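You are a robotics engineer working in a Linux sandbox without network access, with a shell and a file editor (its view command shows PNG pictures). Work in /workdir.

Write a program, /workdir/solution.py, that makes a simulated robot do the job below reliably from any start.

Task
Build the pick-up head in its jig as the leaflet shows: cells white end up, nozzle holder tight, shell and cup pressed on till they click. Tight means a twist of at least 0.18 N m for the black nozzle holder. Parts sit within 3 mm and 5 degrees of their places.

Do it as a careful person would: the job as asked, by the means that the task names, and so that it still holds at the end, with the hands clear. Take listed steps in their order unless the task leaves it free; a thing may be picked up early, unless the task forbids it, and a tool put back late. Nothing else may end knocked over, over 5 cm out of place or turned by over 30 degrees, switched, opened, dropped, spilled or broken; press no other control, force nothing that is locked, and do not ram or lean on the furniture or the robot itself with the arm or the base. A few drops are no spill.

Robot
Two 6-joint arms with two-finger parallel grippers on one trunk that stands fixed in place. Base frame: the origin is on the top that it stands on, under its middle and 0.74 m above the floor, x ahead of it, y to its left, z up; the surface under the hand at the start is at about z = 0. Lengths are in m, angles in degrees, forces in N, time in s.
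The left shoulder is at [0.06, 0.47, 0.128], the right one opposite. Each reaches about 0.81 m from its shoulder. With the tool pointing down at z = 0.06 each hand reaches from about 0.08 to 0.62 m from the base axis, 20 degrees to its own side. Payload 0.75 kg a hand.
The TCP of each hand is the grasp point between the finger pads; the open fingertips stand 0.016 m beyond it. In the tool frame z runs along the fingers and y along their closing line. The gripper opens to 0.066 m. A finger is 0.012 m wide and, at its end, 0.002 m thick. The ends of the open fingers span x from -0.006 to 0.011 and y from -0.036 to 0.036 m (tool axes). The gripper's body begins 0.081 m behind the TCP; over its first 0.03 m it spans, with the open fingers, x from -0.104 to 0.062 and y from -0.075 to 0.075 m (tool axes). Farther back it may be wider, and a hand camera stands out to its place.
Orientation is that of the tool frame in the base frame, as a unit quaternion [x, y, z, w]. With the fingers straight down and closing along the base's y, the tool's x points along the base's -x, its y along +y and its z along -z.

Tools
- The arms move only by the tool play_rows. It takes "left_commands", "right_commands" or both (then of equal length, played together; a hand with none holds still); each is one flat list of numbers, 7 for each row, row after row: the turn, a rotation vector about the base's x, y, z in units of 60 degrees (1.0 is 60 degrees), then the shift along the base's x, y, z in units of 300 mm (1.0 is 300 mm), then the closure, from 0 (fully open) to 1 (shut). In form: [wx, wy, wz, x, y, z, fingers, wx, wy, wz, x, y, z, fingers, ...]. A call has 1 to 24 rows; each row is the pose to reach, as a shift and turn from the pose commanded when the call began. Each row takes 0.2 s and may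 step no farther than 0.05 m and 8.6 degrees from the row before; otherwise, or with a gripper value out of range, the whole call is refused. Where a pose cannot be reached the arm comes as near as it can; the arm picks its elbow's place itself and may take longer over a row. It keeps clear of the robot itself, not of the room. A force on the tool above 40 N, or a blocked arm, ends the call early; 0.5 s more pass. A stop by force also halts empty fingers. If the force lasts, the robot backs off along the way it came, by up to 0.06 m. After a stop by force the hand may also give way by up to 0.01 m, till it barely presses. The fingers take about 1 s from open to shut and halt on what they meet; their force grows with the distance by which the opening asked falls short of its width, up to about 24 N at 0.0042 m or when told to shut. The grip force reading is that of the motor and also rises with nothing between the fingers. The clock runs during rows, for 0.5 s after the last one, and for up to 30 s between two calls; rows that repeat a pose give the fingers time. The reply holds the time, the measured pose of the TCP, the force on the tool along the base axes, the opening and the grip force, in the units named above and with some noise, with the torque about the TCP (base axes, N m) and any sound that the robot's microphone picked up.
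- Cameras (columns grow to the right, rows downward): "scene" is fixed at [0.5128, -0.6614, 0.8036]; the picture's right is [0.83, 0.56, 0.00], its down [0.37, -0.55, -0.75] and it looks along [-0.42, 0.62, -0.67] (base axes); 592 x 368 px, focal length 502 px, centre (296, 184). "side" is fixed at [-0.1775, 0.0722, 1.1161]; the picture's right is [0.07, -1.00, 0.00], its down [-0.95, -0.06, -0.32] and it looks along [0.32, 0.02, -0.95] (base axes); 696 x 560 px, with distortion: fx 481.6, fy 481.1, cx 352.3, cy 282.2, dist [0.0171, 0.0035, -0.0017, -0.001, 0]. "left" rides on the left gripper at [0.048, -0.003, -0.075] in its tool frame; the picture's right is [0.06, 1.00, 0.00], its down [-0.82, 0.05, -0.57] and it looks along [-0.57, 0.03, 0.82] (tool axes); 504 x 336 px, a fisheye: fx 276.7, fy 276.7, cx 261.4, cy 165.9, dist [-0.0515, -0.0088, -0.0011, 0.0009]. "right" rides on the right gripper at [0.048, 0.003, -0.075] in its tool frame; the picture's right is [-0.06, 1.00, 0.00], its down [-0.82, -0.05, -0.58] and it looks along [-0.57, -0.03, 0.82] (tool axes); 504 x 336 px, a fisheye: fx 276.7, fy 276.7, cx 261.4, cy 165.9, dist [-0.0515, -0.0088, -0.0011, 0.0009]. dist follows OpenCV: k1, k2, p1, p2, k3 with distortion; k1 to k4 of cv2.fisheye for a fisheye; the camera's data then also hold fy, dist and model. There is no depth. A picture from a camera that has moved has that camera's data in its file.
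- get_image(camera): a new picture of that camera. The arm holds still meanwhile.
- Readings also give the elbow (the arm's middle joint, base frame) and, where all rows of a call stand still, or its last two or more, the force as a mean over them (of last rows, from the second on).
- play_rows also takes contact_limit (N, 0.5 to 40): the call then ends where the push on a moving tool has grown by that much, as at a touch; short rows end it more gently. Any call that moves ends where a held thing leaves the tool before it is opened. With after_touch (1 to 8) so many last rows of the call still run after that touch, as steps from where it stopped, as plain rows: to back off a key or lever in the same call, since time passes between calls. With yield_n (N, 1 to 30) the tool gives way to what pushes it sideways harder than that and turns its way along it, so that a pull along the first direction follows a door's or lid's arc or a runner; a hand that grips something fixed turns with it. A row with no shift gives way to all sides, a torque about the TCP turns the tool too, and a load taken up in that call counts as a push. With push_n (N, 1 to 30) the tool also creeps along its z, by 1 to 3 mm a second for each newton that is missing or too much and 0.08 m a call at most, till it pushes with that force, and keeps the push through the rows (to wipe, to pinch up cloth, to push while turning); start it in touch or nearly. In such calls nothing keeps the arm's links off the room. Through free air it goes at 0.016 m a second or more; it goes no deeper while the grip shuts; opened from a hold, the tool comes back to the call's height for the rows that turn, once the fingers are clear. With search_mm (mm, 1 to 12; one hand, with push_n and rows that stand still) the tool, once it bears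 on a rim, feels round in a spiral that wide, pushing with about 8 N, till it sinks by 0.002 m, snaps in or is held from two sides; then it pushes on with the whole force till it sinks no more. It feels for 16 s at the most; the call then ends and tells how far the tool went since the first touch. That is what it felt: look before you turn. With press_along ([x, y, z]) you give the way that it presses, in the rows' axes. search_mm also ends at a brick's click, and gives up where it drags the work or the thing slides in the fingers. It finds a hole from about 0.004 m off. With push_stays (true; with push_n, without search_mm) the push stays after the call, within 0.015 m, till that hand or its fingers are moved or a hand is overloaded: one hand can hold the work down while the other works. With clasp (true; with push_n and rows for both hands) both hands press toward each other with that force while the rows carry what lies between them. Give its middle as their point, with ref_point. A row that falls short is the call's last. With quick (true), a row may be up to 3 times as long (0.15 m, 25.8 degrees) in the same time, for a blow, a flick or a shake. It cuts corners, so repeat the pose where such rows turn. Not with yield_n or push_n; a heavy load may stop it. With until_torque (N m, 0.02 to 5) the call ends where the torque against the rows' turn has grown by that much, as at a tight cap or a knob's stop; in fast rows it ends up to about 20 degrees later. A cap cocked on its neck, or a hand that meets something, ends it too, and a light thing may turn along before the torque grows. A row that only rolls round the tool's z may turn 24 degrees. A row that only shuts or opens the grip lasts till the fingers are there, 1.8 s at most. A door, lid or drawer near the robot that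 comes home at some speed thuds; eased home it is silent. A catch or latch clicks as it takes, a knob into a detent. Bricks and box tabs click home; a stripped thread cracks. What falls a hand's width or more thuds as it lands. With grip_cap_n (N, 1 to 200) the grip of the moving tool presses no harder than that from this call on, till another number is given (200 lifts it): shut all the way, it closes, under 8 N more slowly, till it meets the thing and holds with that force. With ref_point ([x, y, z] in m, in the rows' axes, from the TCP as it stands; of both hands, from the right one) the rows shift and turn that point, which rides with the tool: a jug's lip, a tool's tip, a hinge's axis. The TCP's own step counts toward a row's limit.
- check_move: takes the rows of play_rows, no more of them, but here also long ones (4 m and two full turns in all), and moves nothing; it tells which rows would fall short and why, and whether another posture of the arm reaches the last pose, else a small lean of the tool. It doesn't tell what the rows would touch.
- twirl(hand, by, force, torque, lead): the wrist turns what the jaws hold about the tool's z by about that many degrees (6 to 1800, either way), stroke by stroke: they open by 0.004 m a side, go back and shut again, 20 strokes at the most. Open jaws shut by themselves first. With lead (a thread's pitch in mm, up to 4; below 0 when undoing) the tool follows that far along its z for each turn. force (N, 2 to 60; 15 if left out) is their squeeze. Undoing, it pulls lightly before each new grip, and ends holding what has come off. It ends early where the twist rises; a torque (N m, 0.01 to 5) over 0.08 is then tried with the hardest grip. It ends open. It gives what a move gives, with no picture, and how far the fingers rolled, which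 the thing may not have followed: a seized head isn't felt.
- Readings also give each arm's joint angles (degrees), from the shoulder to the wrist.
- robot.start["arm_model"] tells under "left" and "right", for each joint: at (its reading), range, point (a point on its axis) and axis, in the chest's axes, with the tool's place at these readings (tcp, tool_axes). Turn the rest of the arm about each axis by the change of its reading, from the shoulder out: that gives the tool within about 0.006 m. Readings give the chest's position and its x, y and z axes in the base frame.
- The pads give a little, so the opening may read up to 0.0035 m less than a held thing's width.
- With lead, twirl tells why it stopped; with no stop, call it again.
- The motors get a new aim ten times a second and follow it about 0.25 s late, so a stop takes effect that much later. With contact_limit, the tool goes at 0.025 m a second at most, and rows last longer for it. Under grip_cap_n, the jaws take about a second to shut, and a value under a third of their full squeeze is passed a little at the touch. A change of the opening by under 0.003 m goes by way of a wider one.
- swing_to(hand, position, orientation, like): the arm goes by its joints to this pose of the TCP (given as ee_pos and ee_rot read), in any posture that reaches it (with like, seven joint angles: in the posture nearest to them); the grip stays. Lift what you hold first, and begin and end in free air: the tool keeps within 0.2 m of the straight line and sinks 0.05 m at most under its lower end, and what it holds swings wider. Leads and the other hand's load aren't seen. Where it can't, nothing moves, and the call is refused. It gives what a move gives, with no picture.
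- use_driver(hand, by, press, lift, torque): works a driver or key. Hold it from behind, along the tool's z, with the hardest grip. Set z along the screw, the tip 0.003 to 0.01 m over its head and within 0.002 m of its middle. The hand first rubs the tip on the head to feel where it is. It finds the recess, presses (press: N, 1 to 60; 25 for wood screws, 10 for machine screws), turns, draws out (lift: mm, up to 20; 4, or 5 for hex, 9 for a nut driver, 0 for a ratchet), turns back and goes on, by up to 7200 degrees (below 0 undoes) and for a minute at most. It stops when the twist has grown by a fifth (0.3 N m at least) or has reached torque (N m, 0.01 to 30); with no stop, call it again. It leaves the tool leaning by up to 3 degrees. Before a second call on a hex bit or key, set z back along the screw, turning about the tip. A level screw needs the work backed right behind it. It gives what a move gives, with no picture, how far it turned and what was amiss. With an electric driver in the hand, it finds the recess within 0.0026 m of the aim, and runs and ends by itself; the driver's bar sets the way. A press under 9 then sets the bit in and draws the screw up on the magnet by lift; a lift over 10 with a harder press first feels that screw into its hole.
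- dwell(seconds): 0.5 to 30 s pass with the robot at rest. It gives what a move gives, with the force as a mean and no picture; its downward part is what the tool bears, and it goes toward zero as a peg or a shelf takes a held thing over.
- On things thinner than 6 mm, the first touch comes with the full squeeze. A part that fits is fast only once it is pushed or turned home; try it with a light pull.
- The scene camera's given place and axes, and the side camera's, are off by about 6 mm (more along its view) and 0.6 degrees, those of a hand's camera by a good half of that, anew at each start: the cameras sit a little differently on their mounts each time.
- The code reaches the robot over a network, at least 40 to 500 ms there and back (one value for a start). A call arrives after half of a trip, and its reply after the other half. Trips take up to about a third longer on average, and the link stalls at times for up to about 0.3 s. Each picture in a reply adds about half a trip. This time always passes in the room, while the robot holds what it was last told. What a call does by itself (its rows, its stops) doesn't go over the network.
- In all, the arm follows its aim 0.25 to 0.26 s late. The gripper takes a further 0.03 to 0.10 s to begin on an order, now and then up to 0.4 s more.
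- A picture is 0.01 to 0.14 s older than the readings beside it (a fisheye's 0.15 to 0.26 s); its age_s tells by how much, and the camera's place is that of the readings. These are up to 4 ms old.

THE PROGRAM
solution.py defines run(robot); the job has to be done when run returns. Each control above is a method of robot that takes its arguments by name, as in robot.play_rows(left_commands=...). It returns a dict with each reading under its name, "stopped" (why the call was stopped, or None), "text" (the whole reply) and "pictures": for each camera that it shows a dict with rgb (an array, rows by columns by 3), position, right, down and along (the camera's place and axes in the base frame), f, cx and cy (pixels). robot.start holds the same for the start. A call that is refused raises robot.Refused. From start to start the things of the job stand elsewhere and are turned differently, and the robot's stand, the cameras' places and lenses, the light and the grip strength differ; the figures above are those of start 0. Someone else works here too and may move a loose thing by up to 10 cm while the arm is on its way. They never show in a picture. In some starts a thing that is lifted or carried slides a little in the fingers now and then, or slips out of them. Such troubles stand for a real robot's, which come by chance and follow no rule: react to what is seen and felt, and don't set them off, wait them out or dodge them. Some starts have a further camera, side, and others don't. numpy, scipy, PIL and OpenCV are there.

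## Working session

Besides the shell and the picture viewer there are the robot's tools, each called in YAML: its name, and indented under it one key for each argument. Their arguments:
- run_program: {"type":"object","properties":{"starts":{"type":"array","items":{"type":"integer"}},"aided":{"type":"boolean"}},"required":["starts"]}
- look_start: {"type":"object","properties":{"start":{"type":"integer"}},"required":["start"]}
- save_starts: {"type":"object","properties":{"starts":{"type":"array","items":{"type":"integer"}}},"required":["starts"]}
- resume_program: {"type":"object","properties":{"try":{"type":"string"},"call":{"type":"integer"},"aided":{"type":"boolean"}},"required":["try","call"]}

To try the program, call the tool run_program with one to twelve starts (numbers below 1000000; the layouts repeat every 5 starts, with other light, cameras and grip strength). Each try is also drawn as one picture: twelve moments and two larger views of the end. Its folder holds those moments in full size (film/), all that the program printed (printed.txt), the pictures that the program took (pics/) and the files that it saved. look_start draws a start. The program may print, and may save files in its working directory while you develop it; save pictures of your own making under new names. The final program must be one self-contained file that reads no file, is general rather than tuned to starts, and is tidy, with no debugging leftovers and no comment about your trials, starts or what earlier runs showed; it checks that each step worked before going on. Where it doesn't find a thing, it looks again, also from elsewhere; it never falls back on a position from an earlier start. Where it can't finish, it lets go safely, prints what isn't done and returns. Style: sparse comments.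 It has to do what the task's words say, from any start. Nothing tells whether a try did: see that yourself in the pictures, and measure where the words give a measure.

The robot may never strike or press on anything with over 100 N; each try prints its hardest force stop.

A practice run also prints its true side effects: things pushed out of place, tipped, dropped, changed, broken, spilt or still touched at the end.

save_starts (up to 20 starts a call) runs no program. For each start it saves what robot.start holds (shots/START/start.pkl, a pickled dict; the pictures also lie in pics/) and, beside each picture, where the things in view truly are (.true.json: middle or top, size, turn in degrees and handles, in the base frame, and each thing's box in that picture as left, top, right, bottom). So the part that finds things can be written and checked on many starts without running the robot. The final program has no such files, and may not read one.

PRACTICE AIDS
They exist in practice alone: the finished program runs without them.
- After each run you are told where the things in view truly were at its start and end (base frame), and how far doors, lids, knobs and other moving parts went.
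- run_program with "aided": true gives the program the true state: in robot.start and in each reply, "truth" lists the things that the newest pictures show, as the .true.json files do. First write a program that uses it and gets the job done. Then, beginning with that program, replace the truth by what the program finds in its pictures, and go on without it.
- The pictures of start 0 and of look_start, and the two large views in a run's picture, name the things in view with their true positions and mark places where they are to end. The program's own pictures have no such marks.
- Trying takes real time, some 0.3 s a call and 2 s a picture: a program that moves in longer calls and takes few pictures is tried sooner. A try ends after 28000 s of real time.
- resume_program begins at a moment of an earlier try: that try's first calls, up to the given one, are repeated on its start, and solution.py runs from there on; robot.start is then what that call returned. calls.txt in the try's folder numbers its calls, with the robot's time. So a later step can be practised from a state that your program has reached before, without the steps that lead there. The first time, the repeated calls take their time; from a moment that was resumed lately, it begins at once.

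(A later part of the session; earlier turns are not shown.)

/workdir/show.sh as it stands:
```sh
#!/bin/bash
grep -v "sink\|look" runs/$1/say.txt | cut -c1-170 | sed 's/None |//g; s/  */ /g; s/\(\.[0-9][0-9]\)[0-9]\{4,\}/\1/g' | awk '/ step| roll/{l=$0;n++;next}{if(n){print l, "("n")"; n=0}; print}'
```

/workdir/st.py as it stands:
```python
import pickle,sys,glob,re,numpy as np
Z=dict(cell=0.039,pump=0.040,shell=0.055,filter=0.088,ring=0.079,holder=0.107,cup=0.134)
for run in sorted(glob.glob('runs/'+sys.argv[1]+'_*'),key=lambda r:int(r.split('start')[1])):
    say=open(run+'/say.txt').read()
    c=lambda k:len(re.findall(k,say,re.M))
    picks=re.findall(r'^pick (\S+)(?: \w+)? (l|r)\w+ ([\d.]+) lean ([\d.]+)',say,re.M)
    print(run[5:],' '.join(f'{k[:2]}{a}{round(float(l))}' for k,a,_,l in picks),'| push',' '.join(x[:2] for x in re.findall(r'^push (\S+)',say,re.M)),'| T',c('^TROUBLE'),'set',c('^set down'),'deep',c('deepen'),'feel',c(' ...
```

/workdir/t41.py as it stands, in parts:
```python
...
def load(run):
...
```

run_program:
  starts: [100,101,102,103,104,105,106,107,108,109]

```text
start 100: the program ran to its end; ended at 1108 s after 744 calls; force stops 0; side effects: none; picture: runs/049_start100/film.png
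truly, at the start (base frame, m): purple cell middle [0.015, 0.256, 0.029], turned 103.0 degrees; purple cell middle [0.026, 0.212, 0.029], turned 103.0 degrees; small air pump middle [0.036, 0.168, 0.03], turned 103.0 degrees; yellow filter middle [0.046, 0.124, 0.016], turned 103.0 degrees; green seal ring middle [0.171, -0.023, 0.015], turned 82.0 degrees; white shell middle [0.164, 0.212, 0.035], turned -95.0 degrees; black nozzle holder middle [0.117, -0.131, 0.026], turned 128.0 degrees; red suction cup middle [0.211, -0.146, 0.009], turned 115.0 degrees; leaflet middle [0.439, -0.53, 0.133], turned -90.0 degrees; white sample box right lid wing middle [0.201, -0.499, 0.002], turned to 0.0 degrees (shut 90.0, open 0.0); white sample box right back ear middle [0.212, -0.6, 0.002], turned to 0.0 degrees (shut 90.0, open 0.0); white sample box right side middle [0.212, -0.702, 0.002], turned to -0.0 degrees (shut 90.0, open 0.0); white sample box lid middle [0.1, -0.502, 0.002], turned to -0.0 degrees (shut 90.0, open 0.0); white sample box lid flap middle [0.1, -0.41, 0.002], turned to 0.0 degrees (shut 90.0, open 0.0); white sample box back wall middle [0.1, -0.599, 0.002], turned to -0.0 degrees (shut 90.0, open 0.0); white sample box middle [0.1, -0.702, 0.002], turned 0.0 degrees
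truly, at the end (base frame, m): purple cell middle [0.149, 0.08, 0.039], turned 126.0 degrees; purple cell middle [0.149, 0.099, 0.039], turned 121.0 degrees; small air pump middle [0.13, 0.09, 0.04], turned 152.0 degrees; yellow filter middle [0.14, 0.09, 0.088], turned 119.0 degrees; green seal ring middle [0.14, 0.09, 0.079], turned 80.0 degrees; white shell middle [0.14, 0.09, 0.055], turned -91.0 degrees; black nozzle holder middle [0.14, 0.09, 0.107], turned 118.0 degrees; red suction cup middle [0.14, 0.09, 0.134], turned 132.0 degrees; leaflet middle [0.439, -0.53, 0.133], turned -90.0 degrees; white sample box right lid wing middle [0.201, -0.499, 0.002], turned to 0.0 degrees (shut 90.0, open 0.0); white sample box lid flap middle [0.1, -0.41, 0.002], turned to 0.0 degrees (shut 90.0, open 0.0); white sample box lid middle [0.1, -0.502, 0.002], turned to -0.0 degrees (shut 90.0, open 0.0); white sample box right back ear middle [0.212, -0.6, 0.002], turned to 0.0 degrees (shut 90.0, open 0.0); white sample box back wall middle [0.1, -0.599, 0.002], turned to -0.0 degrees (shut 90.0, open 0.0); parts block middle [0.031, 0.191, 0.007], turned -77.0 degrees; leaflet middle [0.425, -0.046, 0.133], turned -83.0 degrees
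truly, parts that move: white sample box right lid wing turns from 90 (shut) to 0 (open) degrees: 0 at the start, 0 to 0 on the way, 0 at the end; white sample box right back ear turns from 90 (shut) to 0 (open) degrees: 0 at the start, 0 to 0 on the way, 0 at the end; white sample box right side turns from 90 (shut) to 0 (open) degrees: -0 at the start, -0 to -0 on the way, -0 at the end; white sample box lid turns from 90 (shut) to 0 (open) degrees: -0 at the start, -0 to -0 on the way, -0 at the end; white sample box lid flap turns from 90 (shut) to 0 (open) degrees: 0 at the start, 0 to 0 on the way, 0 at the end; white sample box back wall turns from 90 (shut) to 0 (open) degrees: -0 at the start, -0 to -0 on the way, -0 at the end
The pick-up head is built.

start 101: the program ran to its end; ended at 1236 s after 837 calls; force stops 0; side effects: none; picture: runs/049_start101/film.png
truly, at the start (base frame, m): purple cell middle [0.064, 0.304, 0.029], turned 87.0 degrees; purple cell middle [0.061, 0.259, 0.029], turned 87.0 degrees; small air pump middle [0.058, 0.214, 0.03], turned 87.0 degrees; yellow filter middle [0.056, 0.169, 0.016], turned 87.0 degrees; green seal ring middle [0.131, -0.076, 0.015], turned 74.0 degrees; white shell middle [0.243, 0.225, 0.035], turned -88.0 degrees; black nozzle holder middle [0.039, -0.076, 0.026], turned 95.0 degrees; red suction cup middle [0.109, -0.152, 0.009], turned 117.0 degrees; leaflet middle [0.389, -0.58, 0.133], turned -90.0 degrees; white sample box right lid wing middle [0.151, -0.549, 0.002], turned to 0.0 degrees (shut 90.0, open 0.0); white sample box right back ear middle [0.162, -0.65, 0.002], turned to 0.0 degrees (shut 90.0, open 0.0); parts block middle [0.06, 0.236, 0.007], turned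 -93.0 degrees; white sample box lid middle [0.05, -0.552, 0.002], turned to -0.0 degrees (shut 90.0, open 0.0); leaflet middle [0.313, -0.055, 0.133], turned -100.0 degrees; white sample box back wall middle [0.05, -0.649, 0.002], turned to -0.0 degrees (shut 90.0, open 0.0)
truly, at the end (base frame, m): purple cell middle [0.1, 0.03, 0.039], turned 100.0 degrees; purple cell middle [0.099, 0.049, 0.039], turned 89.0 degrees; small air pump middle [0.08, 0.04, 0.04], turned 137.0 degrees; yellow filter middle [0.09, 0.04, 0.088], turned 87.0 degrees; green seal ring middle [0.09, 0.039, 0.079], turned 67.0 degrees; white shell middle [0.09, 0.04, 0.055], turned -91.0 degrees; black nozzle holder middle [0.09, 0.04, 0.107], turned 96.0 degrees; red suction cup middle [0.09, 0.04, 0.134], turned 125.0 degrees; leaflet middle [0.389, -0.58, 0.133], turned -90.0 degrees; white sample box right lid wing middle [0.151, -0.549, 0.002], turned to 0.0 degrees (shut 90.0, open 0.0); parts block middle [0.06, 0.235, 0.007], turned -93.0 degrees; leaflet middle [0.313, -0.055, 0.133], turned -100.0 degrees; white sample box lid middle [0.05, -0.552, 0.002], turned to -0.0 degrees (shut 90.0, open 0.0); white sample box right back ear middle [0.162, -0.65, 0.002], turned to 0.0 degrees (shut 90.0, open 0.0); seal rest middle [0.126, -0.077, 0.008], turned -106.0 degrees; white sample box back wall middle [0.05, -0.649, 0.002], turned to -0.0 degrees (shut 90.0, open 0.0)
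truly, parts that move: white sample box right lid wing turns from 90 (shut) to 0 (open) degrees: 0 at the start, 0 to 0 on the way, 0 at the end; white sample box right back ear turns from 90 (shut) to 0 (open) degrees: 0 at the start, 0 to 0 on the way, 0 at the end; white sample box lid turns from 90 (shut) to 0 (open) degrees: -0 at the start, -0 to -0 on the way, -0 at the end; white sample box back wall turns from 90 (shut) to 0 (open) degrees: -0 at the start, -0 to -0 on the way, -0 at the end; white sample box right side turns from 90 (shut) to 0 (open) degrees: -0 at the start, -0 to -0 on the way, -0 at the end; white sample box left lid wing turns from 90 (shut) to 0 (open) degrees: 0 at the start, 0 to 0 on the way, 0 at the end
The pick-up head is built.

start 102: the program ran to its end; ended at 1110 s after 767 calls; force stops 0; side effects: none; picture: runs/049_start102/film.png
truly, at the start (base frame, m): purple cell middle [0.003, 0.338, 0.029], turned 93.0 degrees; purple cell middle [0.005, 0.293, 0.029], turned 93.0 degrees; small air pump middle [0.007, 0.248, 0.03], turned 93.0 degrees; yellow filter middle [0.009, 0.203, 0.016], turned 93.0 degrees; green seal ring middle [0.033, -0.097, 0.015], turned 63.0 degrees; white shell middle [0.104, 0.336, 0.035], turned -98.0 degrees; black nozzle holder middle [0.173, 0.001, 0.026], turned 103.0 degrees; red suction cup middle [0.131, -0.231, 0.009], turned 115.0 degrees; leaflet middle [0.439, -0.53, 0.133], turned -90.0 degrees; white sample box right lid wing middle [0.201, -0.499, 0.002], turned to 0.0 degrees (shut 90.0, open 0.0); white sample box right back ear middle [0.212, -0.6, 0.002], turned to 0.0 degrees (shut 90.0, open 0.0); white sample box right side middle [0.212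, -0.702, 0.002], turned to -0.0 degrees (shut 90.0, open 0.0); white sample box lid middle [0.1, -0.502, 0.002], turned to -0.0 degrees (shut 90.0, open 0.0); white sample box lid flap middle [0.1, -0.41, 0.002], turned to 0.0 degrees (shut 90.0, open 0.0); leaflet middle [0.369, 0.106, 0.133], turned -92.0 degrees; white sample box back wall middle [0.1, -0.599, 0.002], turned to -0.0 degrees (shut 90.0, open 0.0)
truly, at the end (base frame, m): purple cell middle [0.15, 0.08, 0.039], turned 146.0 degrees; purple cell middle [0.15, 0.099, 0.039], turned 123.0 degrees; small air pump middle [0.131, 0.09, 0.04], turned 178.0 degrees; yellow filter middle [0.14, 0.089, 0.088], turned 109.0 degrees; green seal ring middle [0.141, 0.089, 0.079], turned -32.0 degrees; white shell middle [0.14, 0.09, 0.055], turned -92.0 degrees; black nozzle holder middle [0.14, 0.09, 0.107], turned 95.0 degrees; red suction cup middle [0.14, 0.09, 0.134], turned 104.0 degrees; leaflet middle [0.439, -0.53, 0.133], turned -90.0 degrees; white sample box right lid wing middle [0.201, -0.499, 0.002], turned to 0.0 degrees (shut 90.0, open 0.0); white sample box lid flap middle [0.1, -0.41, 0.002], turned to 0.0 degrees (shut 90.0, open 0.0); leaflet middle [0.369, 0.106, 0.133], turned -92.0 degrees; white sample box lid middle [0.1, -0.502, 0.002], turned to -0.0 degrees (shut 90.0, open 0.0); white sample box right back ear middle [0.212, -0.6, 0.002], turned to 0.0 degrees (shut 90.0, open 0.0); parts block middle [0.006, 0.271, 0.007], turned -87.0 degrees; white sample box back wall middle [0.1, -0.599, 0.002], turned to -0.0 degrees (shut 90.0, open 0.0)
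truly, parts that move: white sample box right lid wing turns from 90 (shut) to 0 (open) degrees: 0 at the start, 0 to 0 on the way, 0 at the end; white sample box right back ear turns from 90 (shut) to 0 (open) degrees: 0 at the start, 0 to 0 on the way, 0 at the end; white sample box right side turns from 90 (shut) to 0 (open) degrees: -0 at the start, -0 to -0 on the way, -0 at the end; white sample box lid turns from 90 (shut) to 0 (open) degrees: -0 at the start, -0 to -0 on the way, -0 at the end; white sample box lid flap turns from 90 (shut) to 0 (open) degrees: 0 at the start, 0 to 0 on the way, 0 at the end; white sample box back wall turns from 90 (shut) to 0 (open) degrees: -0 at the start, -0 to -0 on the way, -0 at the end
Fitting the seal ring: the right arm was stopped (stopped in row 3 (right hand): the held thing left the tool; the commanded pose is now the measured one).
The pick-up head is built.

start 103: the program ran to its end; ended at 1697 s after 1123 calls; force stops 0; side effects: none; picture: runs/049_start103/film.png
truly, at the start (base frame, m): purple cell middle [0.009, 0.309, 0.029], turned 102.0 degrees; purple cell middle [0.018, 0.265, 0.029], turned 102.0 degrees; small air pump middle [0.027, 0.221, 0.03], turned 102.0 degrees; yellow filter middle [0.036, 0.177, 0.016], turned 102.0 degrees; green seal ring middle [0.027, -0.118, 0.015], turned 68.0 degrees; white shell middle [0.248, 0.142, 0.035], turned -74.0 degrees; black nozzle holder middle [0.144, -0.174, 0.026], turned 117.0 degrees; red suction cup middle [0.189, -0.29, 0.009], turned 115.0 degrees; leaflet middle [0.389, -0.58, 0.133], turned -90.0 degrees; white sample box right lid wing middle [0.151, -0.549, 0.002], turned to 0.0 degrees (shut 90.0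, open 0.0); leaflet middle [0.392, 0.15, 0.133], turned -89.0 degrees; white sample box right back ear middle [0.162, -0.65, 0.002], turned to 0.0 degrees (shut 90.0, open 0.0); white sample box lid middle [0.05, -0.552, 0.002], turned to -0.0 degrees (shut 90.0, open 0.0); white sample box back wall middle [0.05, -0.649, 0.002], turned to -0.0 degrees (shut 90.0, open 0.0)
truly, at the end (base frame, m): purple cell middle [0.1, 0.031, 0.039], turned -11.0 degrees; purple cell middle [0.1, 0.05, 0.039], turned 123.0 degrees; small air pump middle [0.081, 0.041, 0.04], turned -158.0 degrees; yellow filter middle [0.09, 0.041, 0.088], turned 112.0 degrees; green seal ring middle [0.089, 0.04, 0.079], turned 56.0 degrees; white shell middle [0.09, 0.04, 0.055], turned -90.0 degrees; black nozzle holder middle [0.09, 0.04, 0.107], turned 121.0 degrees; red suction cup middle [0.09, 0.04, 0.134], turned 154.0 degrees; leaflet middle [0.389, -0.58, 0.133], turned -90.0 degrees; leaflet middle [0.392, 0.15, 0.133], turned -89.0 degrees; white sample box right lid wing middle [0.151, -0.549, 0.002], turned to 0.0 degrees (shut 90.0, open 0.0); white sample box lid middle [0.05, -0.552, 0.002], turned to -0.0 degrees (shut 90.0, open 0.0); white sample box right back ear middle [0.162, -0.65, 0.002], turned to 0.0 degrees (shut 90.0, open 0.0); parts block middle [0.022, 0.237, 0.007], turned -78.0 degrees
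truly, parts that move: white sample box right lid wing turns from 90 (shut) to 0 (open) degrees: 0 at the start, 0 to 0 on the way, 0 at the end; white sample box right back ear turns from 90 (shut) to 0 (open) degrees: 0 at the start, 0 to 0 on the way, 0 at the end; white sample box lid turns from 90 (shut) to 0 (open) degrees: -0 at the start, -0 to -0 on the way, -0 at the end; white sample box back wall turns from 90 (shut) to 0 (open) degrees: -0 at the start, -0 to -0 on the way, -0 at the end; white sample box right side turns from 90 (shut) to 0 (open) degrees: -0 at the start, -0 to -0 on the way, -0 at the end; white sample box left lid wing turns from 90 (shut) to 0 (open) degrees: 0 at the start, 0 to 0 on the way, 0 at the end
Fitting the cell: the cell does not go in.
The pick-up head is built.

start 104: the program ran to its end; ended at 1374 s after 841 calls; force stops 0; side effects: none; picture: runs/049_start104/film.png
truly, at the start (base frame, m): purple cell middle [0.104, -0.301, 0.029], turned -119.0 degrees; purple cell middle [0.126, -0.261, 0.029], turned -119.0 degrees; small air pump middle [0.148, -0.222, 0.03], turned -119.0 degrees; yellow filter middle [0.17, -0.183, 0.016], turned -119.0 degrees; green seal ring middle [0.055, 0.095, 0.015], turned -58.0 degrees; white shell middle [0.018, -0.308, 0.035], turned 97.0 degrees; black nozzle holder middle [0.098, -0.034, 0.026], turned -129.0 degrees; red suction cup middle [-0.036, 0.131, 0.009], turned -98.0 degrees; white sample box left lid wing middle [0.151, 0.449, 0.002], turned to 0.0 degrees (shut 90.0, open 0.0); white sample box left back ear middle [0.162, 0.55, 0.002], turned to 0.0 degrees (shut 90.0, open 0.0); parts block middle [0.137, -0.242, 0.007], turned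 61.0 degrees; white sample box left side middle [0.162, 0.652, 0.002], turned to 0.0 degrees (shut 90.0, open 0.0); white sample box lid middle [0.05, 0.452, 0.002], turned to -0.0 degrees (shut 90.0, open 0.0); white sample box back wall middle [0.05, 0.549, 0.002], turned to -0.0 degrees (shut 90.0, open 0.0); white sample box lid flap middle [0.05, 0.36, 0.002], turned to 0.0 degrees (shut 90.0, open 0.0); white sample box left front ear middle [0.162, 0.754, 0.002], turned to -0.0 degrees (shut 90.0, open 0.0)
truly, at the end (base frame, m): purple cell middle [0.0, -0.13, 0.039], turned -124.0 degrees; purple cell middle [0.0, -0.149, 0.039], turned -69.0 degrees; small air pump middle [0.019, -0.14, 0.04], turned 32.0 degrees; yellow filter middle [0.01, -0.14, 0.088], turned -104.0 degrees; green seal ring middle [0.009, -0.14, 0.079], turned -52.0 degrees; white shell middle [0.01, -0.14, 0.055], turned 90.0 degrees; black nozzle holder middle [0.01, -0.14, 0.107], turned -105.0 degrees; red suction cup middle [0.01, -0.14, 0.134], turned -58.0 degrees; white sample box left lid wing middle [0.151, 0.449, 0.002], turned to 0.0 degrees (shut 90.0, open 0.0); parts block middle [0.137, -0.242, 0.007], turned 60.0 degrees; white sample box left back ear middle [0.162, 0.55, 0.002], turned to 0.0 degrees (shut 90.0, open 0.0); white sample box lid flap middle [0.05, 0.36, 0.002], turned to 0.0 degrees (shut 90.0, open 0.0); white sample box lid middle [0.05, 0.452, 0.002], turned to -0.0 degrees (shut 90.0, open 0.0); white sample box back wall middle [0.05, 0.549, 0.002], turned to -0.0 degrees (shut 90.0, open 0.0); white sample box left side middle [0.162, 0.652, 0.002], turned to 0.0 degrees (shut 90.0, open 0.0); white sample box right lid wing middle [-0.051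, 0.449, 0.002], turned to 0.0 degrees (shut 90.0, open 0.0)
truly, parts that move: white sample box left lid wing turns from 90 (shut) to 0 (open) degrees: 0 at the start, 0 to 0 on the way, 0 at the end; white sample box left back ear turns from 90 (shut) to 0 (open) degrees: 0 at the start, 0 to 0 on the way, 0 at the end; white sample box left side turns from 90 (shut) to 0 (open) degrees: 0 at the start, 0 to 0 on the way, 0 at the end; white sample box lid turns from 90 (shut) to 0 (open) degrees: -0 at the start, -0 to -0 on the way, -0 at the end; white sample box back wall turns from 90 (shut) to 0 (open) degrees: -0 at the start, -0 to -0 on the way, -0 at the end; white sample box lid flap turns from 90 (shut) to 0 (open) degrees: 0 at the start, 0 to 0 on the way, 0 at the end; white sample box left front ear turns from 90 (shut) to 0 (open) degrees: -0 at the start, -0 to -0 on the way, -0 at the end; white sample box right lid wing turns from 90 (shut) to 0 (open) degrees: 0 at the start, 0 to 0 on the way, 0 at the end
The pick-up head is built.

start 105: the program ran to its end; ended at 954 s after 637 calls; force stops 0; side effects: none; picture: runs/049_start105/film.png
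truly, at the start (base frame, m): purple cell middle [0.015, 0.256, 0.029], turned 103.0 degrees; purple cell middle [0.026, 0.212, 0.029], turned 103.0 degrees; small air pump middle [0.036, 0.168, 0.03], turned 103.0 degrees; yellow filter middle [0.046, 0.124, 0.016], turned 103.0 degrees; green seal ring middle [0.171, -0.023, 0.015], turned 82.0 degrees; white shell middle [0.164, 0.212, 0.035], turned -95.0 degrees; black nozzle holder middle [0.117, -0.131, 0.026], turned 128.0 degrees; red suction cup middle [0.211, -0.146, 0.009], turned 115.0 degrees; leaflet middle [0.439, -0.53, 0.133], turned -90.0 degrees; white sample box right lid wing middle [0.201, -0.499, 0.002], turned to 0.0 degrees (shut 90.0, open 0.0); white sample box right back ear middle [0.212, -0.6, 0.002], turned to 0.0 degrees (shut 90.0, open 0.0); white sample box right side middle [0.212, -0.702, 0.002], turned to -0.0 degrees (shut 90.0, open 0.0); white sample box lid middle [0.1, -0.502, 0.002], turned to -0.0 degrees (shut 90.0, open 0.0); white sample box lid flap middle [0.1, -0.41, 0.002], turned to 0.0 degrees (shut 90.0, open 0.0); white sample box back wall middle [0.1, -0.599, 0.002], turned to -0.0 degrees (shut 90.0, open 0.0); white sample box middle [0.1, -0.702, 0.002], turned 0.0 degrees
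truly, at the end (base frame, m): purple cell middle [0.15, 0.08, 0.039], turned 127.0 degrees; purple cell middle [0.15, 0.099, 0.039], turned 122.0 degrees; small air pump middle [0.131, 0.09, 0.04], turned -179.0 degrees; yellow filter middle [0.14, 0.09, 0.088], turned 113.0 degrees; green seal ring middle [0.139, 0.09, 0.079], turned 77.0 degrees; white shell middle [0.14, 0.09, 0.055], turned -90.0 degrees; black nozzle holder middle [0.14, 0.09, 0.107], turned 121.0 degrees; red suction cup middle [0.14, 0.09, 0.134], turned 132.0 degrees; leaflet middle [0.439, -0.53, 0.133], turned -90.0 degrees; white sample box right lid wing middle [0.201, -0.499, 0.002], turned to 0.0 degrees (shut 90.0, open 0.0); white sample box lid flap middle [0.1, -0.41, 0.002], turned to 0.0 degrees (shut 90.0, open 0.0); white sample box lid middle [0.1, -0.502, 0.002], turned to -0.0 degrees (shut 90.0, open 0.0); white sample box right back ear middle [0.212, -0.6, 0.002], turned to 0.0 degrees (shut 90.0, open 0.0); white sample box back wall middle [0.1, -0.599, 0.002], turned to -0.0 degrees (shut 90.0, open 0.0); parts block middle [0.031, 0.191, 0.007], turned -77.0 degrees; leaflet middle [0.425, -0.046, 0.133], turned -83.0 degrees
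truly, parts that move: white sample box right lid wing turns from 90 (shut) to 0 (open) degrees: 0 at the start, 0 to 0 on the way, 0 at the end; white sample box right back ear turns from 90 (shut) to 0 (open) degrees: 0 at the start, 0 to 0 on the way, 0 at the end; white sample box right side turns from 90 (shut) to 0 (open) degrees: -0 at the start, -0 to -0 on the way, -0 at the end; white sample box lid turns from 90 (shut) to 0 (open) degrees: -0 at the start, -0 to -0 on the way, -0 at the end; white sample box lid flap turns from 90 (shut) to 0 (open) degrees: 0 at the start, 0 to 0 on the way, 0 at the end; white sample box back wall turns from 90 (shut) to 0 (open) degrees: -0 at the start, -0 to -0 on the way, -0 at the end
The pick-up head is built.

start 106: the program ran to its end; ended at 1638 s after 931 calls; force stops 0; side effects: none; picture: runs/049_start106/film.png
truly, at the start (base frame, m): purple cell middle [0.064, 0.304, 0.029], turned 87.0 degrees; purple cell middle [0.061, 0.259, 0.029], turned 87.0 degrees; small air pump middle [0.058, 0.214, 0.03], turned 87.0 degrees; yellow filter middle [0.056, 0.169, 0.016], turned 87.0 degrees; green seal ring middle [0.131, -0.076, 0.015], turned 74.0 degrees; white shell middle [0.243, 0.225, 0.035], turned -88.0 degrees; black nozzle holder middle [0.039, -0.076, 0.026], turned 95.0 degrees; red suction cup middle [0.109, -0.152, 0.009], turned 117.0 degrees; leaflet middle [0.389, -0.58, 0.133], turned -90.0 degrees; white sample box right lid wing middle [0.151, -0.549, 0.002], turned to 0.0 degrees (shut 90.0, open 0.0); white sample box right back ear middle [0.162, -0.65, 0.002], turned to 0.0 degrees (shut 90.0, open 0.0); white sample box lid middle [0.05, -0.552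, 0.002], turned to -0.0 degrees (shut 90.0, open 0.0); parts block middle [0.06, 0.236, 0.007], turned -93.0 degrees; white sample box back wall middle [0.05, -0.649, 0.002], turned to -0.0 degrees (shut 90.0, open 0.0)
truly, at the end (base frame, m): purple cell middle [0.099, 0.031, 0.039], turned 100.0 degrees; purple cell middle [0.1, 0.049, 0.039], turned 85.0 degrees; small air pump middle [0.08, 0.04, 0.04], turned 123.0 degrees; yellow filter middle [0.09, 0.04, 0.088], turned 100.0 degrees; green seal ring middle [0.09, 0.039, 0.079], turned 58.0 degrees; white shell middle [0.09, 0.04, 0.055], turned -91.0 degrees; black nozzle holder middle [0.09, 0.04, 0.107], turned 82.0 degrees; red suction cup middle [0.09, 0.04, 0.134], turned 125.0 degrees; leaflet middle [0.389, -0.58, 0.133], turned -90.0 degrees; white sample box right lid wing middle [0.151, -0.549, 0.002], turned to 0.0 degrees (shut 90.0, open 0.0); parts block middle [0.059, 0.237, 0.007], turned -93.0 degrees; leaflet middle [0.313, -0.055, 0.133], turned -100.0 degrees; white sample box lid middle [0.05, -0.552, 0.002], turned to -0.0 degrees (shut 90.0, open 0.0); white sample box right back ear middle [0.162, -0.65, 0.002], turned to 0.0 degrees (shut 90.0, open 0.0); seal rest middle [0.127, -0.076, 0.008], turned -105.0 degrees
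truly, parts that move: white sample box right lid wing turns from 90 (shut) to 0 (open) degrees: 0 at the start, 0 to 0 on the way, 0 at the end; white sample box right back ear turns from 90 (shut) to 0 (open) degrees: 0 at the start, 0 to 0 on the way, 0 at the end; white sample box lid turns from 90 (shut) to 0 (open) degrees: -0 at the start, -0 to -0 on the way, -0 at the end; white sample box back wall turns from 90 (shut) to 0 (open) degrees: -0 at the start, -0 to -0 on the way, -0 at the end; white sample box right side turns from 90 (shut) to 0 (open) degrees: -0 at the start, -0 to -0 on the way, -0 at the end; white sample box left lid wing turns from 90 (shut) to 0 (open) degrees: 0 at the start, 0 to 0 on the way, 0 at the end
The pick-up head is built.

start 107: the program ran to its end; ended at 1200 s after 739 calls; force stops 0; side effects: none; picture: runs/049_start107/film.png
truly, at the start (base frame, m): purple cell middle [0.002, 0.338, 0.029], turned 93.0 degrees; purple cell middle [0.005, 0.293, 0.029], turned 93.0 degrees; small air pump middle [0.007, 0.248, 0.03], turned 93.0 degrees; yellow filter middle [0.009, 0.203, 0.016], turned 93.0 degrees; green seal ring middle [0.033, -0.097, 0.015], turned 63.0 degrees; white shell middle [0.104, 0.336, 0.035], turned -98.0 degrees; black nozzle holder middle [0.173, 0.001, 0.026], turned 103.0 degrees; red suction cup middle [0.132, -0.231, 0.009], turned 115.0 degrees; leaflet middle [0.369, 0.106, 0.133], turned -92.0 degrees; grey end plate middle [0.14, 0.09, 0.018], turned -90.0 degrees; seal rest middle [0.033, -0.097, 0.008], turned -117.0 degrees; parts block middle [0.006, 0.271, 0.007], turned -87.0 degrees
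truly, at the end (base frame, m): purple cell middle [0.149, 0.08, 0.039], turned 102.0 degrees; purple cell middle [0.149, 0.099, 0.039], turned 123.0 degrees; small air pump middle [0.13, 0.089, 0.04], turned -169.0 degrees; yellow filter middle [0.14, 0.09, 0.088], turned 119.0 degrees; green seal ring middle [0.14, 0.089, 0.079], turned -29.0 degrees; white shell middle [0.14, 0.09, 0.055], turned -90.0 degrees; black nozzle holder middle [0.14, 0.09, 0.107], turned 93.0 degrees; red suction cup middle [0.14, 0.09, 0.134], turned 104.0 degrees; leaflet middle [0.439, -0.53, 0.133], turned -90.0 degrees; white sample box right lid wing middle [0.202, -0.499, 0.002], turned to 0.0 degrees (shut 90.0, open 0.0); white sample box lid flap middle [0.1, -0.41, 0.002], turned to 0.0 degrees (shut 90.0, open 0.0); leaflet middle [0.369, 0.106, 0.133], turned -92.0 degrees; white sample box lid middle [0.1, -0.502, 0.002], turned to -0.0 degrees (shut 90.0, open 0.0); white sample box right back ear middle [0.212, -0.6, 0.002], turned to 0.0 degrees (shut 90.0, open 0.0); parts block middle [0.007, 0.27, 0.007], turned -88.0 degrees; white sample box back wall middle [0.1, -0.599, 0.002], turned to -0.0 degrees (shut 90.0, open 0.0)
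truly, parts that move: white sample box lid flap turns from 90 (shut) to 0 (open) degrees: 0 at the start, 0 to 0 on the way, 0 at the end; white sample box right lid wing turns from 90 (shut) to 0 (open) degrees: 0 at the start, 0 to 0 on the way, 0 at the end; white sample box lid turns from 90 (shut) to 0 (open) degrees: -0 at the start, -0 to -0 on the way, -0 at the end; white sample box right back ear turns from 90 (shut) to 0 (open) degrees: 0 at the start, 0 to 0 on the way, 0 at the end; white sample box back wall turns from 90 (shut) to 0 (open) degrees: -0 at the start, -0 to -0 on the way, -0 at the end
The pick-up head is built.

start 108: the program ran to its end; ended at 1192 s after 819 calls; force stops 0; side effects: none; picture: runs/049_start108/film.png
truly, at the start (base frame, m): purple cell middle [0.009, 0.309, 0.029], turned 102.0 degrees; purple cell middle [0.018, 0.265, 0.029], turned 102.0 degrees; small air pump middle [0.027, 0.221, 0.03], turned 102.0 degrees; yellow filter middle [0.036, 0.177, 0.016], turned 102.0 degrees; green seal ring middle [0.027, -0.118, 0.015], turned 68.0 degrees; white shell middle [0.248, 0.142, 0.035], turned -74.0 degrees; black nozzle holder middle [0.144, -0.174, 0.026], turned 117.0 degrees; red suction cup middle [0.189, -0.29, 0.009], turned 115.0 degrees; leaflet middle [0.389, -0.58, 0.133], turned -90.0 degrees; leaflet middle [0.392, 0.15, 0.133], turned -89.0 degrees; white sample box right lid wing middle [0.151, -0.549, 0.002], turned to 0.0 degrees (shut 90.0, open 0.0); white sample box right back ear middle [0.162, -0.65, 0.002], turned to 0.0 degrees (shut 90.0, open 0.0); white sample box lid middle [0.05, -0.552, 0.002], turned to -0.0 degrees (shut 90.0, open 0.0); parts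 block middle [0.023, 0.243, 0.007], turned -78.0 degrees; white sample box back wall middle [0.05, -0.649, 0.002], turned to -0.0 degrees (shut 90.0, open 0.0)
truly, at the end (base frame, m): purple cell middle [0.1, 0.03, 0.039], turned -37.0 degrees; purple cell middle [0.1, 0.049, 0.039], turned 112.0 degrees; small air pump middle [0.081, 0.04, 0.04], turned -124.0 degrees; yellow filter middle [0.09, 0.04, 0.088], turned 136.0 degrees; green seal ring middle [0.089, 0.04, 0.079], turned 57.0 degrees; white shell middle [0.09, 0.04, 0.055], turned -91.0 degrees; black nozzle holder middle [0.09, 0.04, 0.107], turned 119.0 degrees; red suction cup middle [0.09, 0.04, 0.134], turned 174.0 degrees; leaflet middle [0.389, -0.58, 0.133], turned -90.0 degrees; leaflet middle [0.392, 0.15, 0.133], turned -89.0 degrees; white sample box right lid wing middle [0.151, -0.549, 0.002], turned to 0.0 degrees (shut 90.0, open 0.0); white sample box lid middle [0.05, -0.552, 0.002], turned to -0.0 degrees (shut 90.0, open 0.0); parts block middle [0.023, 0.24, 0.007], turned -78.0 degrees; white sample box right back ear middle [0.162, -0.65, 0.002], turned to 0.0 degrees (shut 90.0, open 0.0)
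truly, parts that move: white sample box right lid wing turns from 90 (shut) to 0 (open) degrees: 0 at the start, 0 to 0 on the way, 0 at the end; white sample box right back ear turns from 90 (shut) to 0 (open) degrees: 0 at the start, 0 to 0 on the way, 0 at the end; white sample box lid turns from 90 (shut) to 0 (open) degrees: -0 at the start, -0 to -0 on the way, -0 at the end; white sample box back wall turns from 90 (shut) to 0 (open) degrees: -0 at the start, -0 to -0 on the way, -0 at the end; white sample box right side turns from 90 (shut) to 0 (open) degrees: -0 at the start, -0 to -0 on the way, -0 at the end; white sample box left lid wing turns from 90 (shut) to 0 (open) degrees: 0 at the start, 0 to 0 on the way, 0 at the end
The pick-up head is built.

start 109: the program ran to its end; ended at 1350 s after 888 calls; force stops 0; side effects: none; picture: runs/049_start109/film.png
truly, at the start (base frame, m): purple cell middle [0.104, -0.301, 0.029], turned -119.0 degrees; purple cell middle [0.126, -0.261, 0.029], turned -119.0 degrees; small air pump middle [0.148, -0.222, 0.03], turned -119.0 degrees; yellow filter middle [0.17, -0.183, 0.016], turned -119.0 degrees; green seal ring middle [0.055, 0.095, 0.015], turned -58.0 degrees; white shell middle [0.018, -0.308, 0.035], turned 97.0 degrees; black nozzle holder middle [0.098, -0.034, 0.026], turned -129.0 degrees; red suction cup middle [-0.036, 0.131, 0.009], turned -98.0 degrees; white sample box left lid wing middle [0.151, 0.449, 0.002], turned to 0.0 degrees (shut 90.0, open 0.0); white sample box left back ear middle [0.162, 0.55, 0.002], turned to 0.0 degrees (shut 90.0, open 0.0); parts block middle [0.137, -0.242, 0.007], turned 61.0 degrees; white sample box left side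 middle [0.162, 0.652, 0.002], turned to 0.0 degrees (shut 90.0, open 0.0); white sample box lid middle [0.05, 0.452, 0.002], turned to -0.0 degrees (shut 90.0, open 0.0); white sample box back wall middle [0.05, 0.549, 0.002], turned to -0.0 degrees (shut 90.0, open 0.0); white sample box lid flap middle [0.05, 0.36, 0.002], turned to 0.0 degrees (shut 90.0, open 0.0); white sample box left front ear middle [0.162, 0.754, 0.002], turned to -0.0 degrees (shut 90.0, open 0.0)
truly, at the end (base frame, m): purple cell middle [0.0, -0.13, 0.039], turned -126.0 degrees; purple cell middle [0.0, -0.149, 0.039], turned -68.0 degrees; small air pump middle [0.02, -0.14, 0.04], turned 22.0 degrees; yellow filter middle [0.01, -0.14, 0.088], turned -96.0 degrees; green seal ring middle [0.01, -0.14, 0.079], turned -51.0 degrees; white shell middle [0.01, -0.14, 0.055], turned 90.0 degrees; black nozzle holder middle [0.01, -0.14, 0.107], turned -105.0 degrees; red suction cup middle [0.01, -0.14, 0.134], turned -51.0 degrees; white sample box left lid wing middle [0.151, 0.449, 0.002], turned to 0.0 degrees (shut 90.0, open 0.0); parts block middle [0.137, -0.241, 0.007], turned 61.0 degrees; white sample box left back ear middle [0.162, 0.55, 0.002], turned to 0.0 degrees (shut 90.0, open 0.0); white sample box lid flap middle [0.05, 0.36, 0.002], turned to 0.0 degrees (shut 90.0, open 0.0); white sample box lid middle [0.05, 0.452, 0.002], turned to -0.0 degrees (shut 90.0, open 0.0); white sample box back wall middle [0.05, 0.549, 0.002], turned to -0.0 degrees (shut 90.0, open 0.0); white sample box left side middle [0.162, 0.652, 0.002], turned to 0.0 degrees (shut 90.0, open 0.0); white sample box right lid wing middle [-0.051, 0.449, 0.002], turned to 0.0 degrees (shut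 90.0, open 0.0)
truly, parts that move: white sample box left lid wing turns from 90 (shut) to 0 (open) degrees: 0 at the start, 0 to 0 on the way, 0 at the end; white sample box left back ear turns from 90 (shut) to 0 (open) degrees: 0 at the start, 0 to 0 on the way, 0 at the end; white sample box left side turns from 90 (shut) to 0 (open) degrees: 0 at the start, 0 to 0 on the way, 0 at the end; white sample box lid turns from 90 (shut) to 0 (open) degrees: -0 at the start, -0 to -0 on the way, -0 at the end; white sample box back wall turns from 90 (shut) to 0 (open) degrees: -0 at the start, -0 to -0 on the way, -0 at the end; white sample box lid flap turns from 90 (shut) to 0 (open) degrees: 0 at the start, 0 to 0 on the way, 0 at the end; white sample box left front ear turns from 90 (shut) to 0 (open) degrees: -0 at the start, -0 to -0 on the way, -0 at the end; white sample box right lid wing turns from 90 (shut) to 0 (open) degrees: 0 at the start, 0 to 0 on the way, 0 at the end
The pick-up head is built.
```

```bash
cd /workdir; python3 st.py 049; for s in 100 101 102 103 104 105 106 107 108 109; do echo -n "$s: "; grep tighten runs/049_start$s/say.txt | tail -1 | cut -c1-150; done
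```

```text
049_start100 cel0 cel0 pul0 shl0 shl0 fil0 sel0 nor12 cur12 | push se cu | T 0 set 0 deep 0 feel 1 enter 7 pop 0 ring ['17.13']
049_start101 cel6 cel20 pul0 shl0 fil0 sel0 nol6 cur0 | push se cu | T 0 set 0 deep 0 feel 1 enter 6 pop 0 ring ['18.44']
049_start102 cel6 cel36 pul0 shl28 fil0 ser0 nol0 cur12 | push se se no cu | T 1 set 0 deep 0 feel 1 enter 6 pop 0 ring ['18.85']
049_start103 cel6 cel20 cer0 pul0 shl6 fil0 ser0 nor0 cur0 | push se se cu | T 1 set 1 deep 0 feel 0 enter 8 pop 0 ring ['16.88']
049_start104 cer0 cer12 pur0 shr6 fir0 ser0 nor0 cul28 | push cu | T 0 set 0 deep 0 feel 0 enter 7 pop 0 ring ['18.94']
049_start105 cel0 cel0 pul0 shl0 fil0 sel0 nor12 cur12 | push cu | T 0 set 0 deep 0 feel 1 enter 7 pop 0 ring ['19.31']
049_start106 cel6 cel20 pul0 shl0 shl50 shl90 shl50 shr50 shl0 fil0 sel0 nol6 cur0 | push se cu | T 0 set 0 deep 0 feel 0 enter 18 pop 0 ring ['17.04']
049_start107 cel6 cel12 pul0 shl28 fil0 ser0 nol0 cur12 | push cu | T 0 set 0 deep 0 feel 0 enter 6 pop 0 ring ['16.45']
049_start108 cel12 cel20 pul0 shl6 fil0 ser0 nor0 cur0 cur0 cur0 | push sh se cu | T 0 set 0 deep 0 feel 0 enter 7 pop 0 ring ['16.6']
049_start109 cer0 cer12 pur0 shr6 fir0 ser0 ser0 nor0 cul28 | push se se cu | T 0 set 0 deep 0 feel 0 enter 7 pop 0 ring ['16.86']
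100:   tighten 75.75984819439411 0.231 0.259 [-0.68  0.03 24.39] [-1.4  2.3  8.1] []
101:   tighten 62.93713675583752 0.232 0.261 [-0.99 -0.17 19.89] [-0.1 -0.6  7.7] ['snap']
102:   tighten 65.6434221286105 0.223 0.248 [ 0.45  0.22 19.85] [ 1.5 -1.1  8.5] ['snap']
103:   tighten -105.05720138523279 0.209 0.239 [-3.    2.19 17.95] [-0.7  0.   8.3] []
104:   tighten -43.70614296978576 0.218 0.251 [-1.1  -1.37 21.72] [-0.7  2.1  6.2] []
105:   tighten -96.15419592044424 0.245 0.260 [ 2.94 -0.28 21.34] [0.3 2.  5.6] []
106:   tighten 59.08169417761205 0.205 0.238 [-0.35  0.64 24.36] [0.4 1.3 6.3] []
107:   tighten 65.84106916289609 0.222 0.251 [-1.16  0.8  21.4 ] [-0.6  0.3  8.5] []
108:   tighten 45.40776021383973 0.234 0.273 [-0.16  0.07 19.19] [-0.3  0.8  8.8] []
109:   tighten -44.133255443427565 0.216 0.247 [-1.32 -0.85 22.62] [-0.4 -0.7  5.3] []
```

```bash
cd /workdir && ./show.sh 049_start103 | grep -v route | head -70 | cut -c1-150; echo; grep tighten runs/049_start106/say.txt | cut -c1-60 | tail -45 | awk '{printf "%s %s %s | ", int($2), $3, $4} END{print ""}'; grep tighten runs/049_start101/say.txt | cut -c1-60 | tail -45 | awk '{printf "%s %s %s | ", int($2), $3, $4} END{print ""}'
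```

```text
calibrate [-2.75 -0.92 5.28 -0.37 0.01 -0.02] 0.17 0.79
 enter rack 0.63 0.82 [ 29.28 251.8 6.5 ] [-0. -0. 1.]
 enter shell 0.77 0.95 [235.11 129.99 35.03] [-0. 0. 1.]
 enter cup 0.63 0.7 [300.29 8.6 9. ] [0. 0. 1.]
 enter jig 0.59 0.80 [66.43 34.19 8.1 ] [ 0. -0. 1.]
calibrate [ 4.45 2.4 -0.36 -0.06 -0.07 0.4 ] 0.16 0.68
 enter seal ring 0.76 0.77 [ 16.78 -143.43 14.5 ] [0. 0. 1.]
 enter nozzle holder 0.74 0.92 [ 132.83 -206.46 25.5 ] [0. 0. 1.]
leaflet 724.53 1 0.24 0.13 -5.55e-17
 enter cup 0.95 0.84 [ 186.03 -307.47 9. ] [0. 0. 1.]
 merits [0.82 0.41 0. 0.42]
 result [ 0.14 -0.07 0.02 -0. 0. 0.1 ] []
== checkpoint 0 call 34 t None
pick cell left 0.38 lean 6.00 yaw 250.33
 held 0.0133 23.3 [-1.71 -0. 42.34] [5.83 0. ]
insert cell 0.0
 step [ 0.15 -0.27 -9.66] [ 0.3 -0.3 1.5]  (10)
 merits [0.76 0.75 0.29 0.27 0.34 0.34]
 result [ 0.18 0.12 -0.52 -0.09 -0.13 -0. ] []
== checkpoint 1 call 82 t None
pick cell left 1.99 lean 19.99 yaw 31.72
 held 0.0133 22.7 [15.24 0. 37.86] [-19.58 -0. ]
insert cell 0.5
 step [ 0.31 -1.86 -0.12] [0.1 0. 8. ]  (87)
TROUBLE the cell does not go in call 361
set down cell 1.46 [150. -90. 0.] 1.0
 step [-0.41 -1.65 0.08] [-0.4 -1.3 6.7]  (7)
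pick cell right 0.14 lean 0.0 yaw 80.60
 enter shell 0.47 0.22 [ 41. -55. 35.02] [0. 0. 1.]
 held 0.0133 23.1 [ 2.37 -0. 42.33] [0.02 0. ]
insert cell 0.0
 step [-0.13 -0.1 -8.82] [-0.3 -0.2 1.5]  (12)
 merits [0.72 0.73 0.77 0.29 0.37 0.36]
 result [-0.05 -0.43 2.44 0.87 0.08 -0. ] []
== checkpoint 2 call 446 t None
pick pump left 1.22 lean 0.0 yaw 251.77
 held 0.0148 22.5 [ 1.71 -0. 46.11] [0.1 0. ]
insert pump 1.34
 step [-0.15 -0.25 -7.28] [-0.4 0.1 2.9]  (8)
 merits [0.64 0.59 0.45 0. 0. ]
 result [ 0.09 0.04 -0.06 -0.16 0.17 0. ] []
== checkpoint 3 call 494 t None
pick shell left 0.59 lean 6.00 yaw 16.52
 held 0.045 22.9 [ 6.29 -0. 44.77] [-5.91 0. ]
insert shell 0.08
 step [-0.35 -0.07 -6.83] [0.1 0.4 2.5] heard: snap (9)
 merits [0.8 0.8 0.75 0.52]
 result [ 0.01 0.08 1.28 -0.01 -0.19 -0. ] []
== checkpoint 4 call 542 t None
pick filter left 0.98 lean 0.0 yaw 291.93
 held 0.0127 23.2 [ 3.61 0. 28.51] [ 0.24 -0. ]
insert filter 0.29
 step [ 0.19 -0.62 -8.47] [ 0. -0.2 1.5]  (12)
 merits [0.57 0.57 0.29 0.23 0.14 0.29]
 result [ 0.25 0.25 -0.6 -0.25 0.27 0. ] []
== checkpoint 5 call 590 t None
pick seal ring right 0.02 lean 0.0 yaw 77.49
 held 0.0057 23.3 [ 5.42 15.2 16.88] [-0.14 0. ]
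insert seal ring 0.0
 step [-0.18 1.63 1.37] [0.7 2.8 2.6]  (4)
 merits [0. 0. 0. 0. 0. 0. 0. 0. 0.22 0. 0.3 0.29 0.81 0.8 0.81 0.8 0.21 0. 0. 0. 0. 0. 0.23]
 result [ 0.02 0.63 9.72 -20.01 17.6 -0.18] []
push seal ring 0.06 right -131.79 overhang 0.00 0.00
 step [0.53 0.6 0.29] [0.4 7.7 7.4]  (6)
 merits [0.28 0.38 0.43 0.4 0.36 0.29 0.37 0.26 0.46 0.39 0.77 0.67 0.7 0.77 0.72 0.41 0.58 0.34 0.28 0.29 0.36 0.24 0.47]
 result [ 0.04 -0.58 8.96 -10.9 14.23 0.72] []
push seal ring 0.01 right -146.20 overhang 0.00 0.01
 step [-0.19 0.05 0.4 ] [0.6 2.4 3.5]  (14)
 merits [0.76 0.71 0.68 0.21 0. 0. 0.44 0.45 0.5 0.41 0.47 0.43 0.55 0.32 0.64 0. 0. 0. 0.37 0.22 0.38 0.41 0.4 ]
 result [-0.33 0.14 1.12 -0.33 -0.18 0. ] []

72 0.075 0.038 | 71 0.078 0.077 | 70 0.087 0.082 | 68 0.107 0.097 | 67 0.111 0.109 | 66 0.168 0.140 | 65 0.167 0.167 | 64 0.190 0.178 | 62 0.214 0.202 | 61 0.171 0.211 | 60 0.191 0.230 | 59 0.205 0.238 | 
73 0.074 0.037 | 72 0.106 0.090 | 71 0.124 0.115 | 70 0.136 0.130 | 68 0.153 0.145 | 67 0.158 0.156 | 66 0.191 0.174 | 65 0.206 0.198 | 64 0.230 0.218 | 62 0.232 0.261 | 
```

```bash
cd /workdir && cat > t45.py <<'E'
import pickle,sys,numpy as np
from scipy.spatial.transform import Rotation
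np.set_printoptions(suppress=True,precision=3,linewidth=200)
for run in sys.argv[1:]:
    start,LOG=pickle.load(open(f'runs/{run}/log.pkl','rb'))
    # find rolls of 1.3 deg
    idx=[]
    for i,(n,k,o) in enumerate(LOG):
        if n!='play_rows': continue
        for a in ('left','right'):
            c=k.get(a+'_commands')
            if c and len(c)==7 and abs(np.linalg.norm(c[:3])*60-1.3)<0.01: idx.append((i,a))
    print(run)
    def tw(o,a):
        z=Rotation.from_quat(o[a+'_ee_rot']).as_matrix()[:,2]; return -np.dot(o[a+'_wrist_torque'],z)
    def yaw(o,a):
        R=Rotation.from_quat(o[a+'_ee_rot']).as_matrix(); return np.degrees(np.arctan2(R[1,0],R[0,0]))
    for i,(n,k,o) in enumerate(LOG):
        if n!='play_rows': continue
        for a in ('left','right'):
            c=k.get(a+'_commands')
            if c and len(c)==7 and abs(np.linalg.norm(c[:3])*60-3)<0.01: print(' idle',np.array([tw(LOG[j][2],a) for j in range(i,i+11)]))
    for m,(i,a) in enumerate(idx):
        end=idx[m+1][0] if m+1<len(idx) else i+9
        end=min(end,i+9)
        print(' ',i,np.array([tw(LOG[j][2],a) for j in range(i,end) if a+'_ee_rot' in LOG[j][2]]), np.round([yaw(LOG[j][2],a) for j in (i,end-1)],2))
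E
python3 t45.py 049_start106 049_start101 049_start103
```

```text
049_start106
 idle [ 0.018  0.039  0.009  0.009  0.039  0.039  0.01   0.059  0.019  0.009 -0.   ]
  779 [0.121 0.121 0.081 0.111 0.081] [167.7  167.36]
  784 [0.12  0.13  0.091 0.111 0.071] [166.32 166.1 ]
  789 [0.149 0.12  0.099 0.121 0.1  ] [165.04 164.82]
  794 [0.17  0.13  0.14  0.139 0.11 ] [163.89 163.55]
  799 [0.189 0.16  0.13  0.159 0.09 ] [162.74 162.5 ]
  804 [0.228 0.158 0.22  0.199 0.189] [161.91 161.46]
  809 [0.209 0.199 0.2   0.18  0.179] [160.76 160.18]
  814 [0.218 0.289 0.218 0.198 0.148] [159.37 159.01]
  819 [0.27  0.28  0.27  0.189 0.21 ] [158.43 157.84]
  824 [0.361 0.302 0.281 0.251 0.262 0.221 0.191 0.202 0.161] [157.39 156.33]
  833 [0.325 0.316 0.295 0.267 0.287 0.216 0.196 0.227 0.217] [156.09 155.17]
  842 [0.308 0.278 0.318 0.297 0.287 0.289 0.247 0.187 0.188] [155.03 153.98]
049_start101
 idle [ 0.017  0.     0.02  -0.019  0.02  -0.03   0.03  -0.     0.03   0.02   0.018]
  707 [0.095 0.096 0.076 0.095 0.065] [168.4  168.18]
  712 [0.155 0.115 0.096 0.126 0.126] [167.25 167.02]
  717 [0.194 0.135 0.115 0.155 0.126] [166.1  165.86]
  722 [0.175 0.175 0.106 0.146 0.155] [165.06 164.82]
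  727 [0.165 0.184 0.175 0.125 0.165] [163.78 163.44]
  732 [0.245 0.214 0.195 0.124 0.135] [162.75 162.28]
  737 [0.244 0.225 0.195 0.215 0.165] [161.47 161.11]
  742 [0.274 0.244 0.214 0.205 0.195] [160.41 159.96]
  747 [0.215 0.205 0.29  0.241 0.221] [159.49 159.02]
  752 [0.332 0.341 0.291 0.311 0.251 0.281 0.251 0.222 0.21 ] [158.43 157.62]
049_start103
 idle [-0.002  0.027  0.029  0.029  0.019 -0.031 -0.021  0.039 -0.011 -0.021 -0.001]
  972 [0.089 0.117 0.068 0.088 0.088] [174.84 174.49]
  977 [0.149 0.159 0.159 0.128 0.098] [173.69 173.46]
  982 [0.159 0.149 0.158 0.137 0.138] [172.55 172.2 ]
  987 [0.187 0.17  0.139 0.138 0.138] [171.74 171.05]
  992 [0.205 0.195 0.186 0.146 0.142] [170.36 170.01]
  997 [0.233 0.163 0.192 0.173 0.142] [169.21 168.86]
  1002 [0.232 0.223 0.182 0.213 0.212] [167.83 167.37]
  1007 [0.26  0.261 0.189 0.219 0.219] [166.9  166.45]
  1012 [0.288 0.248 0.218 0.238 0.198] [165.75 165.18]
  1017 [0.29  0.25  0.27  0.23  0.248 0.199 0.269 0.2   0.198] [164.6 163.9]
  1026 [0.343 0.302 0.293 0.253 0.243 0.193 0.192 0.203 0.202] [163.21 162.4 ]
  1035 [0.358 0.3   0.279 0.248 0.27  0.238 0.22  0.199 0.2  ] [162.06 161.12]
```

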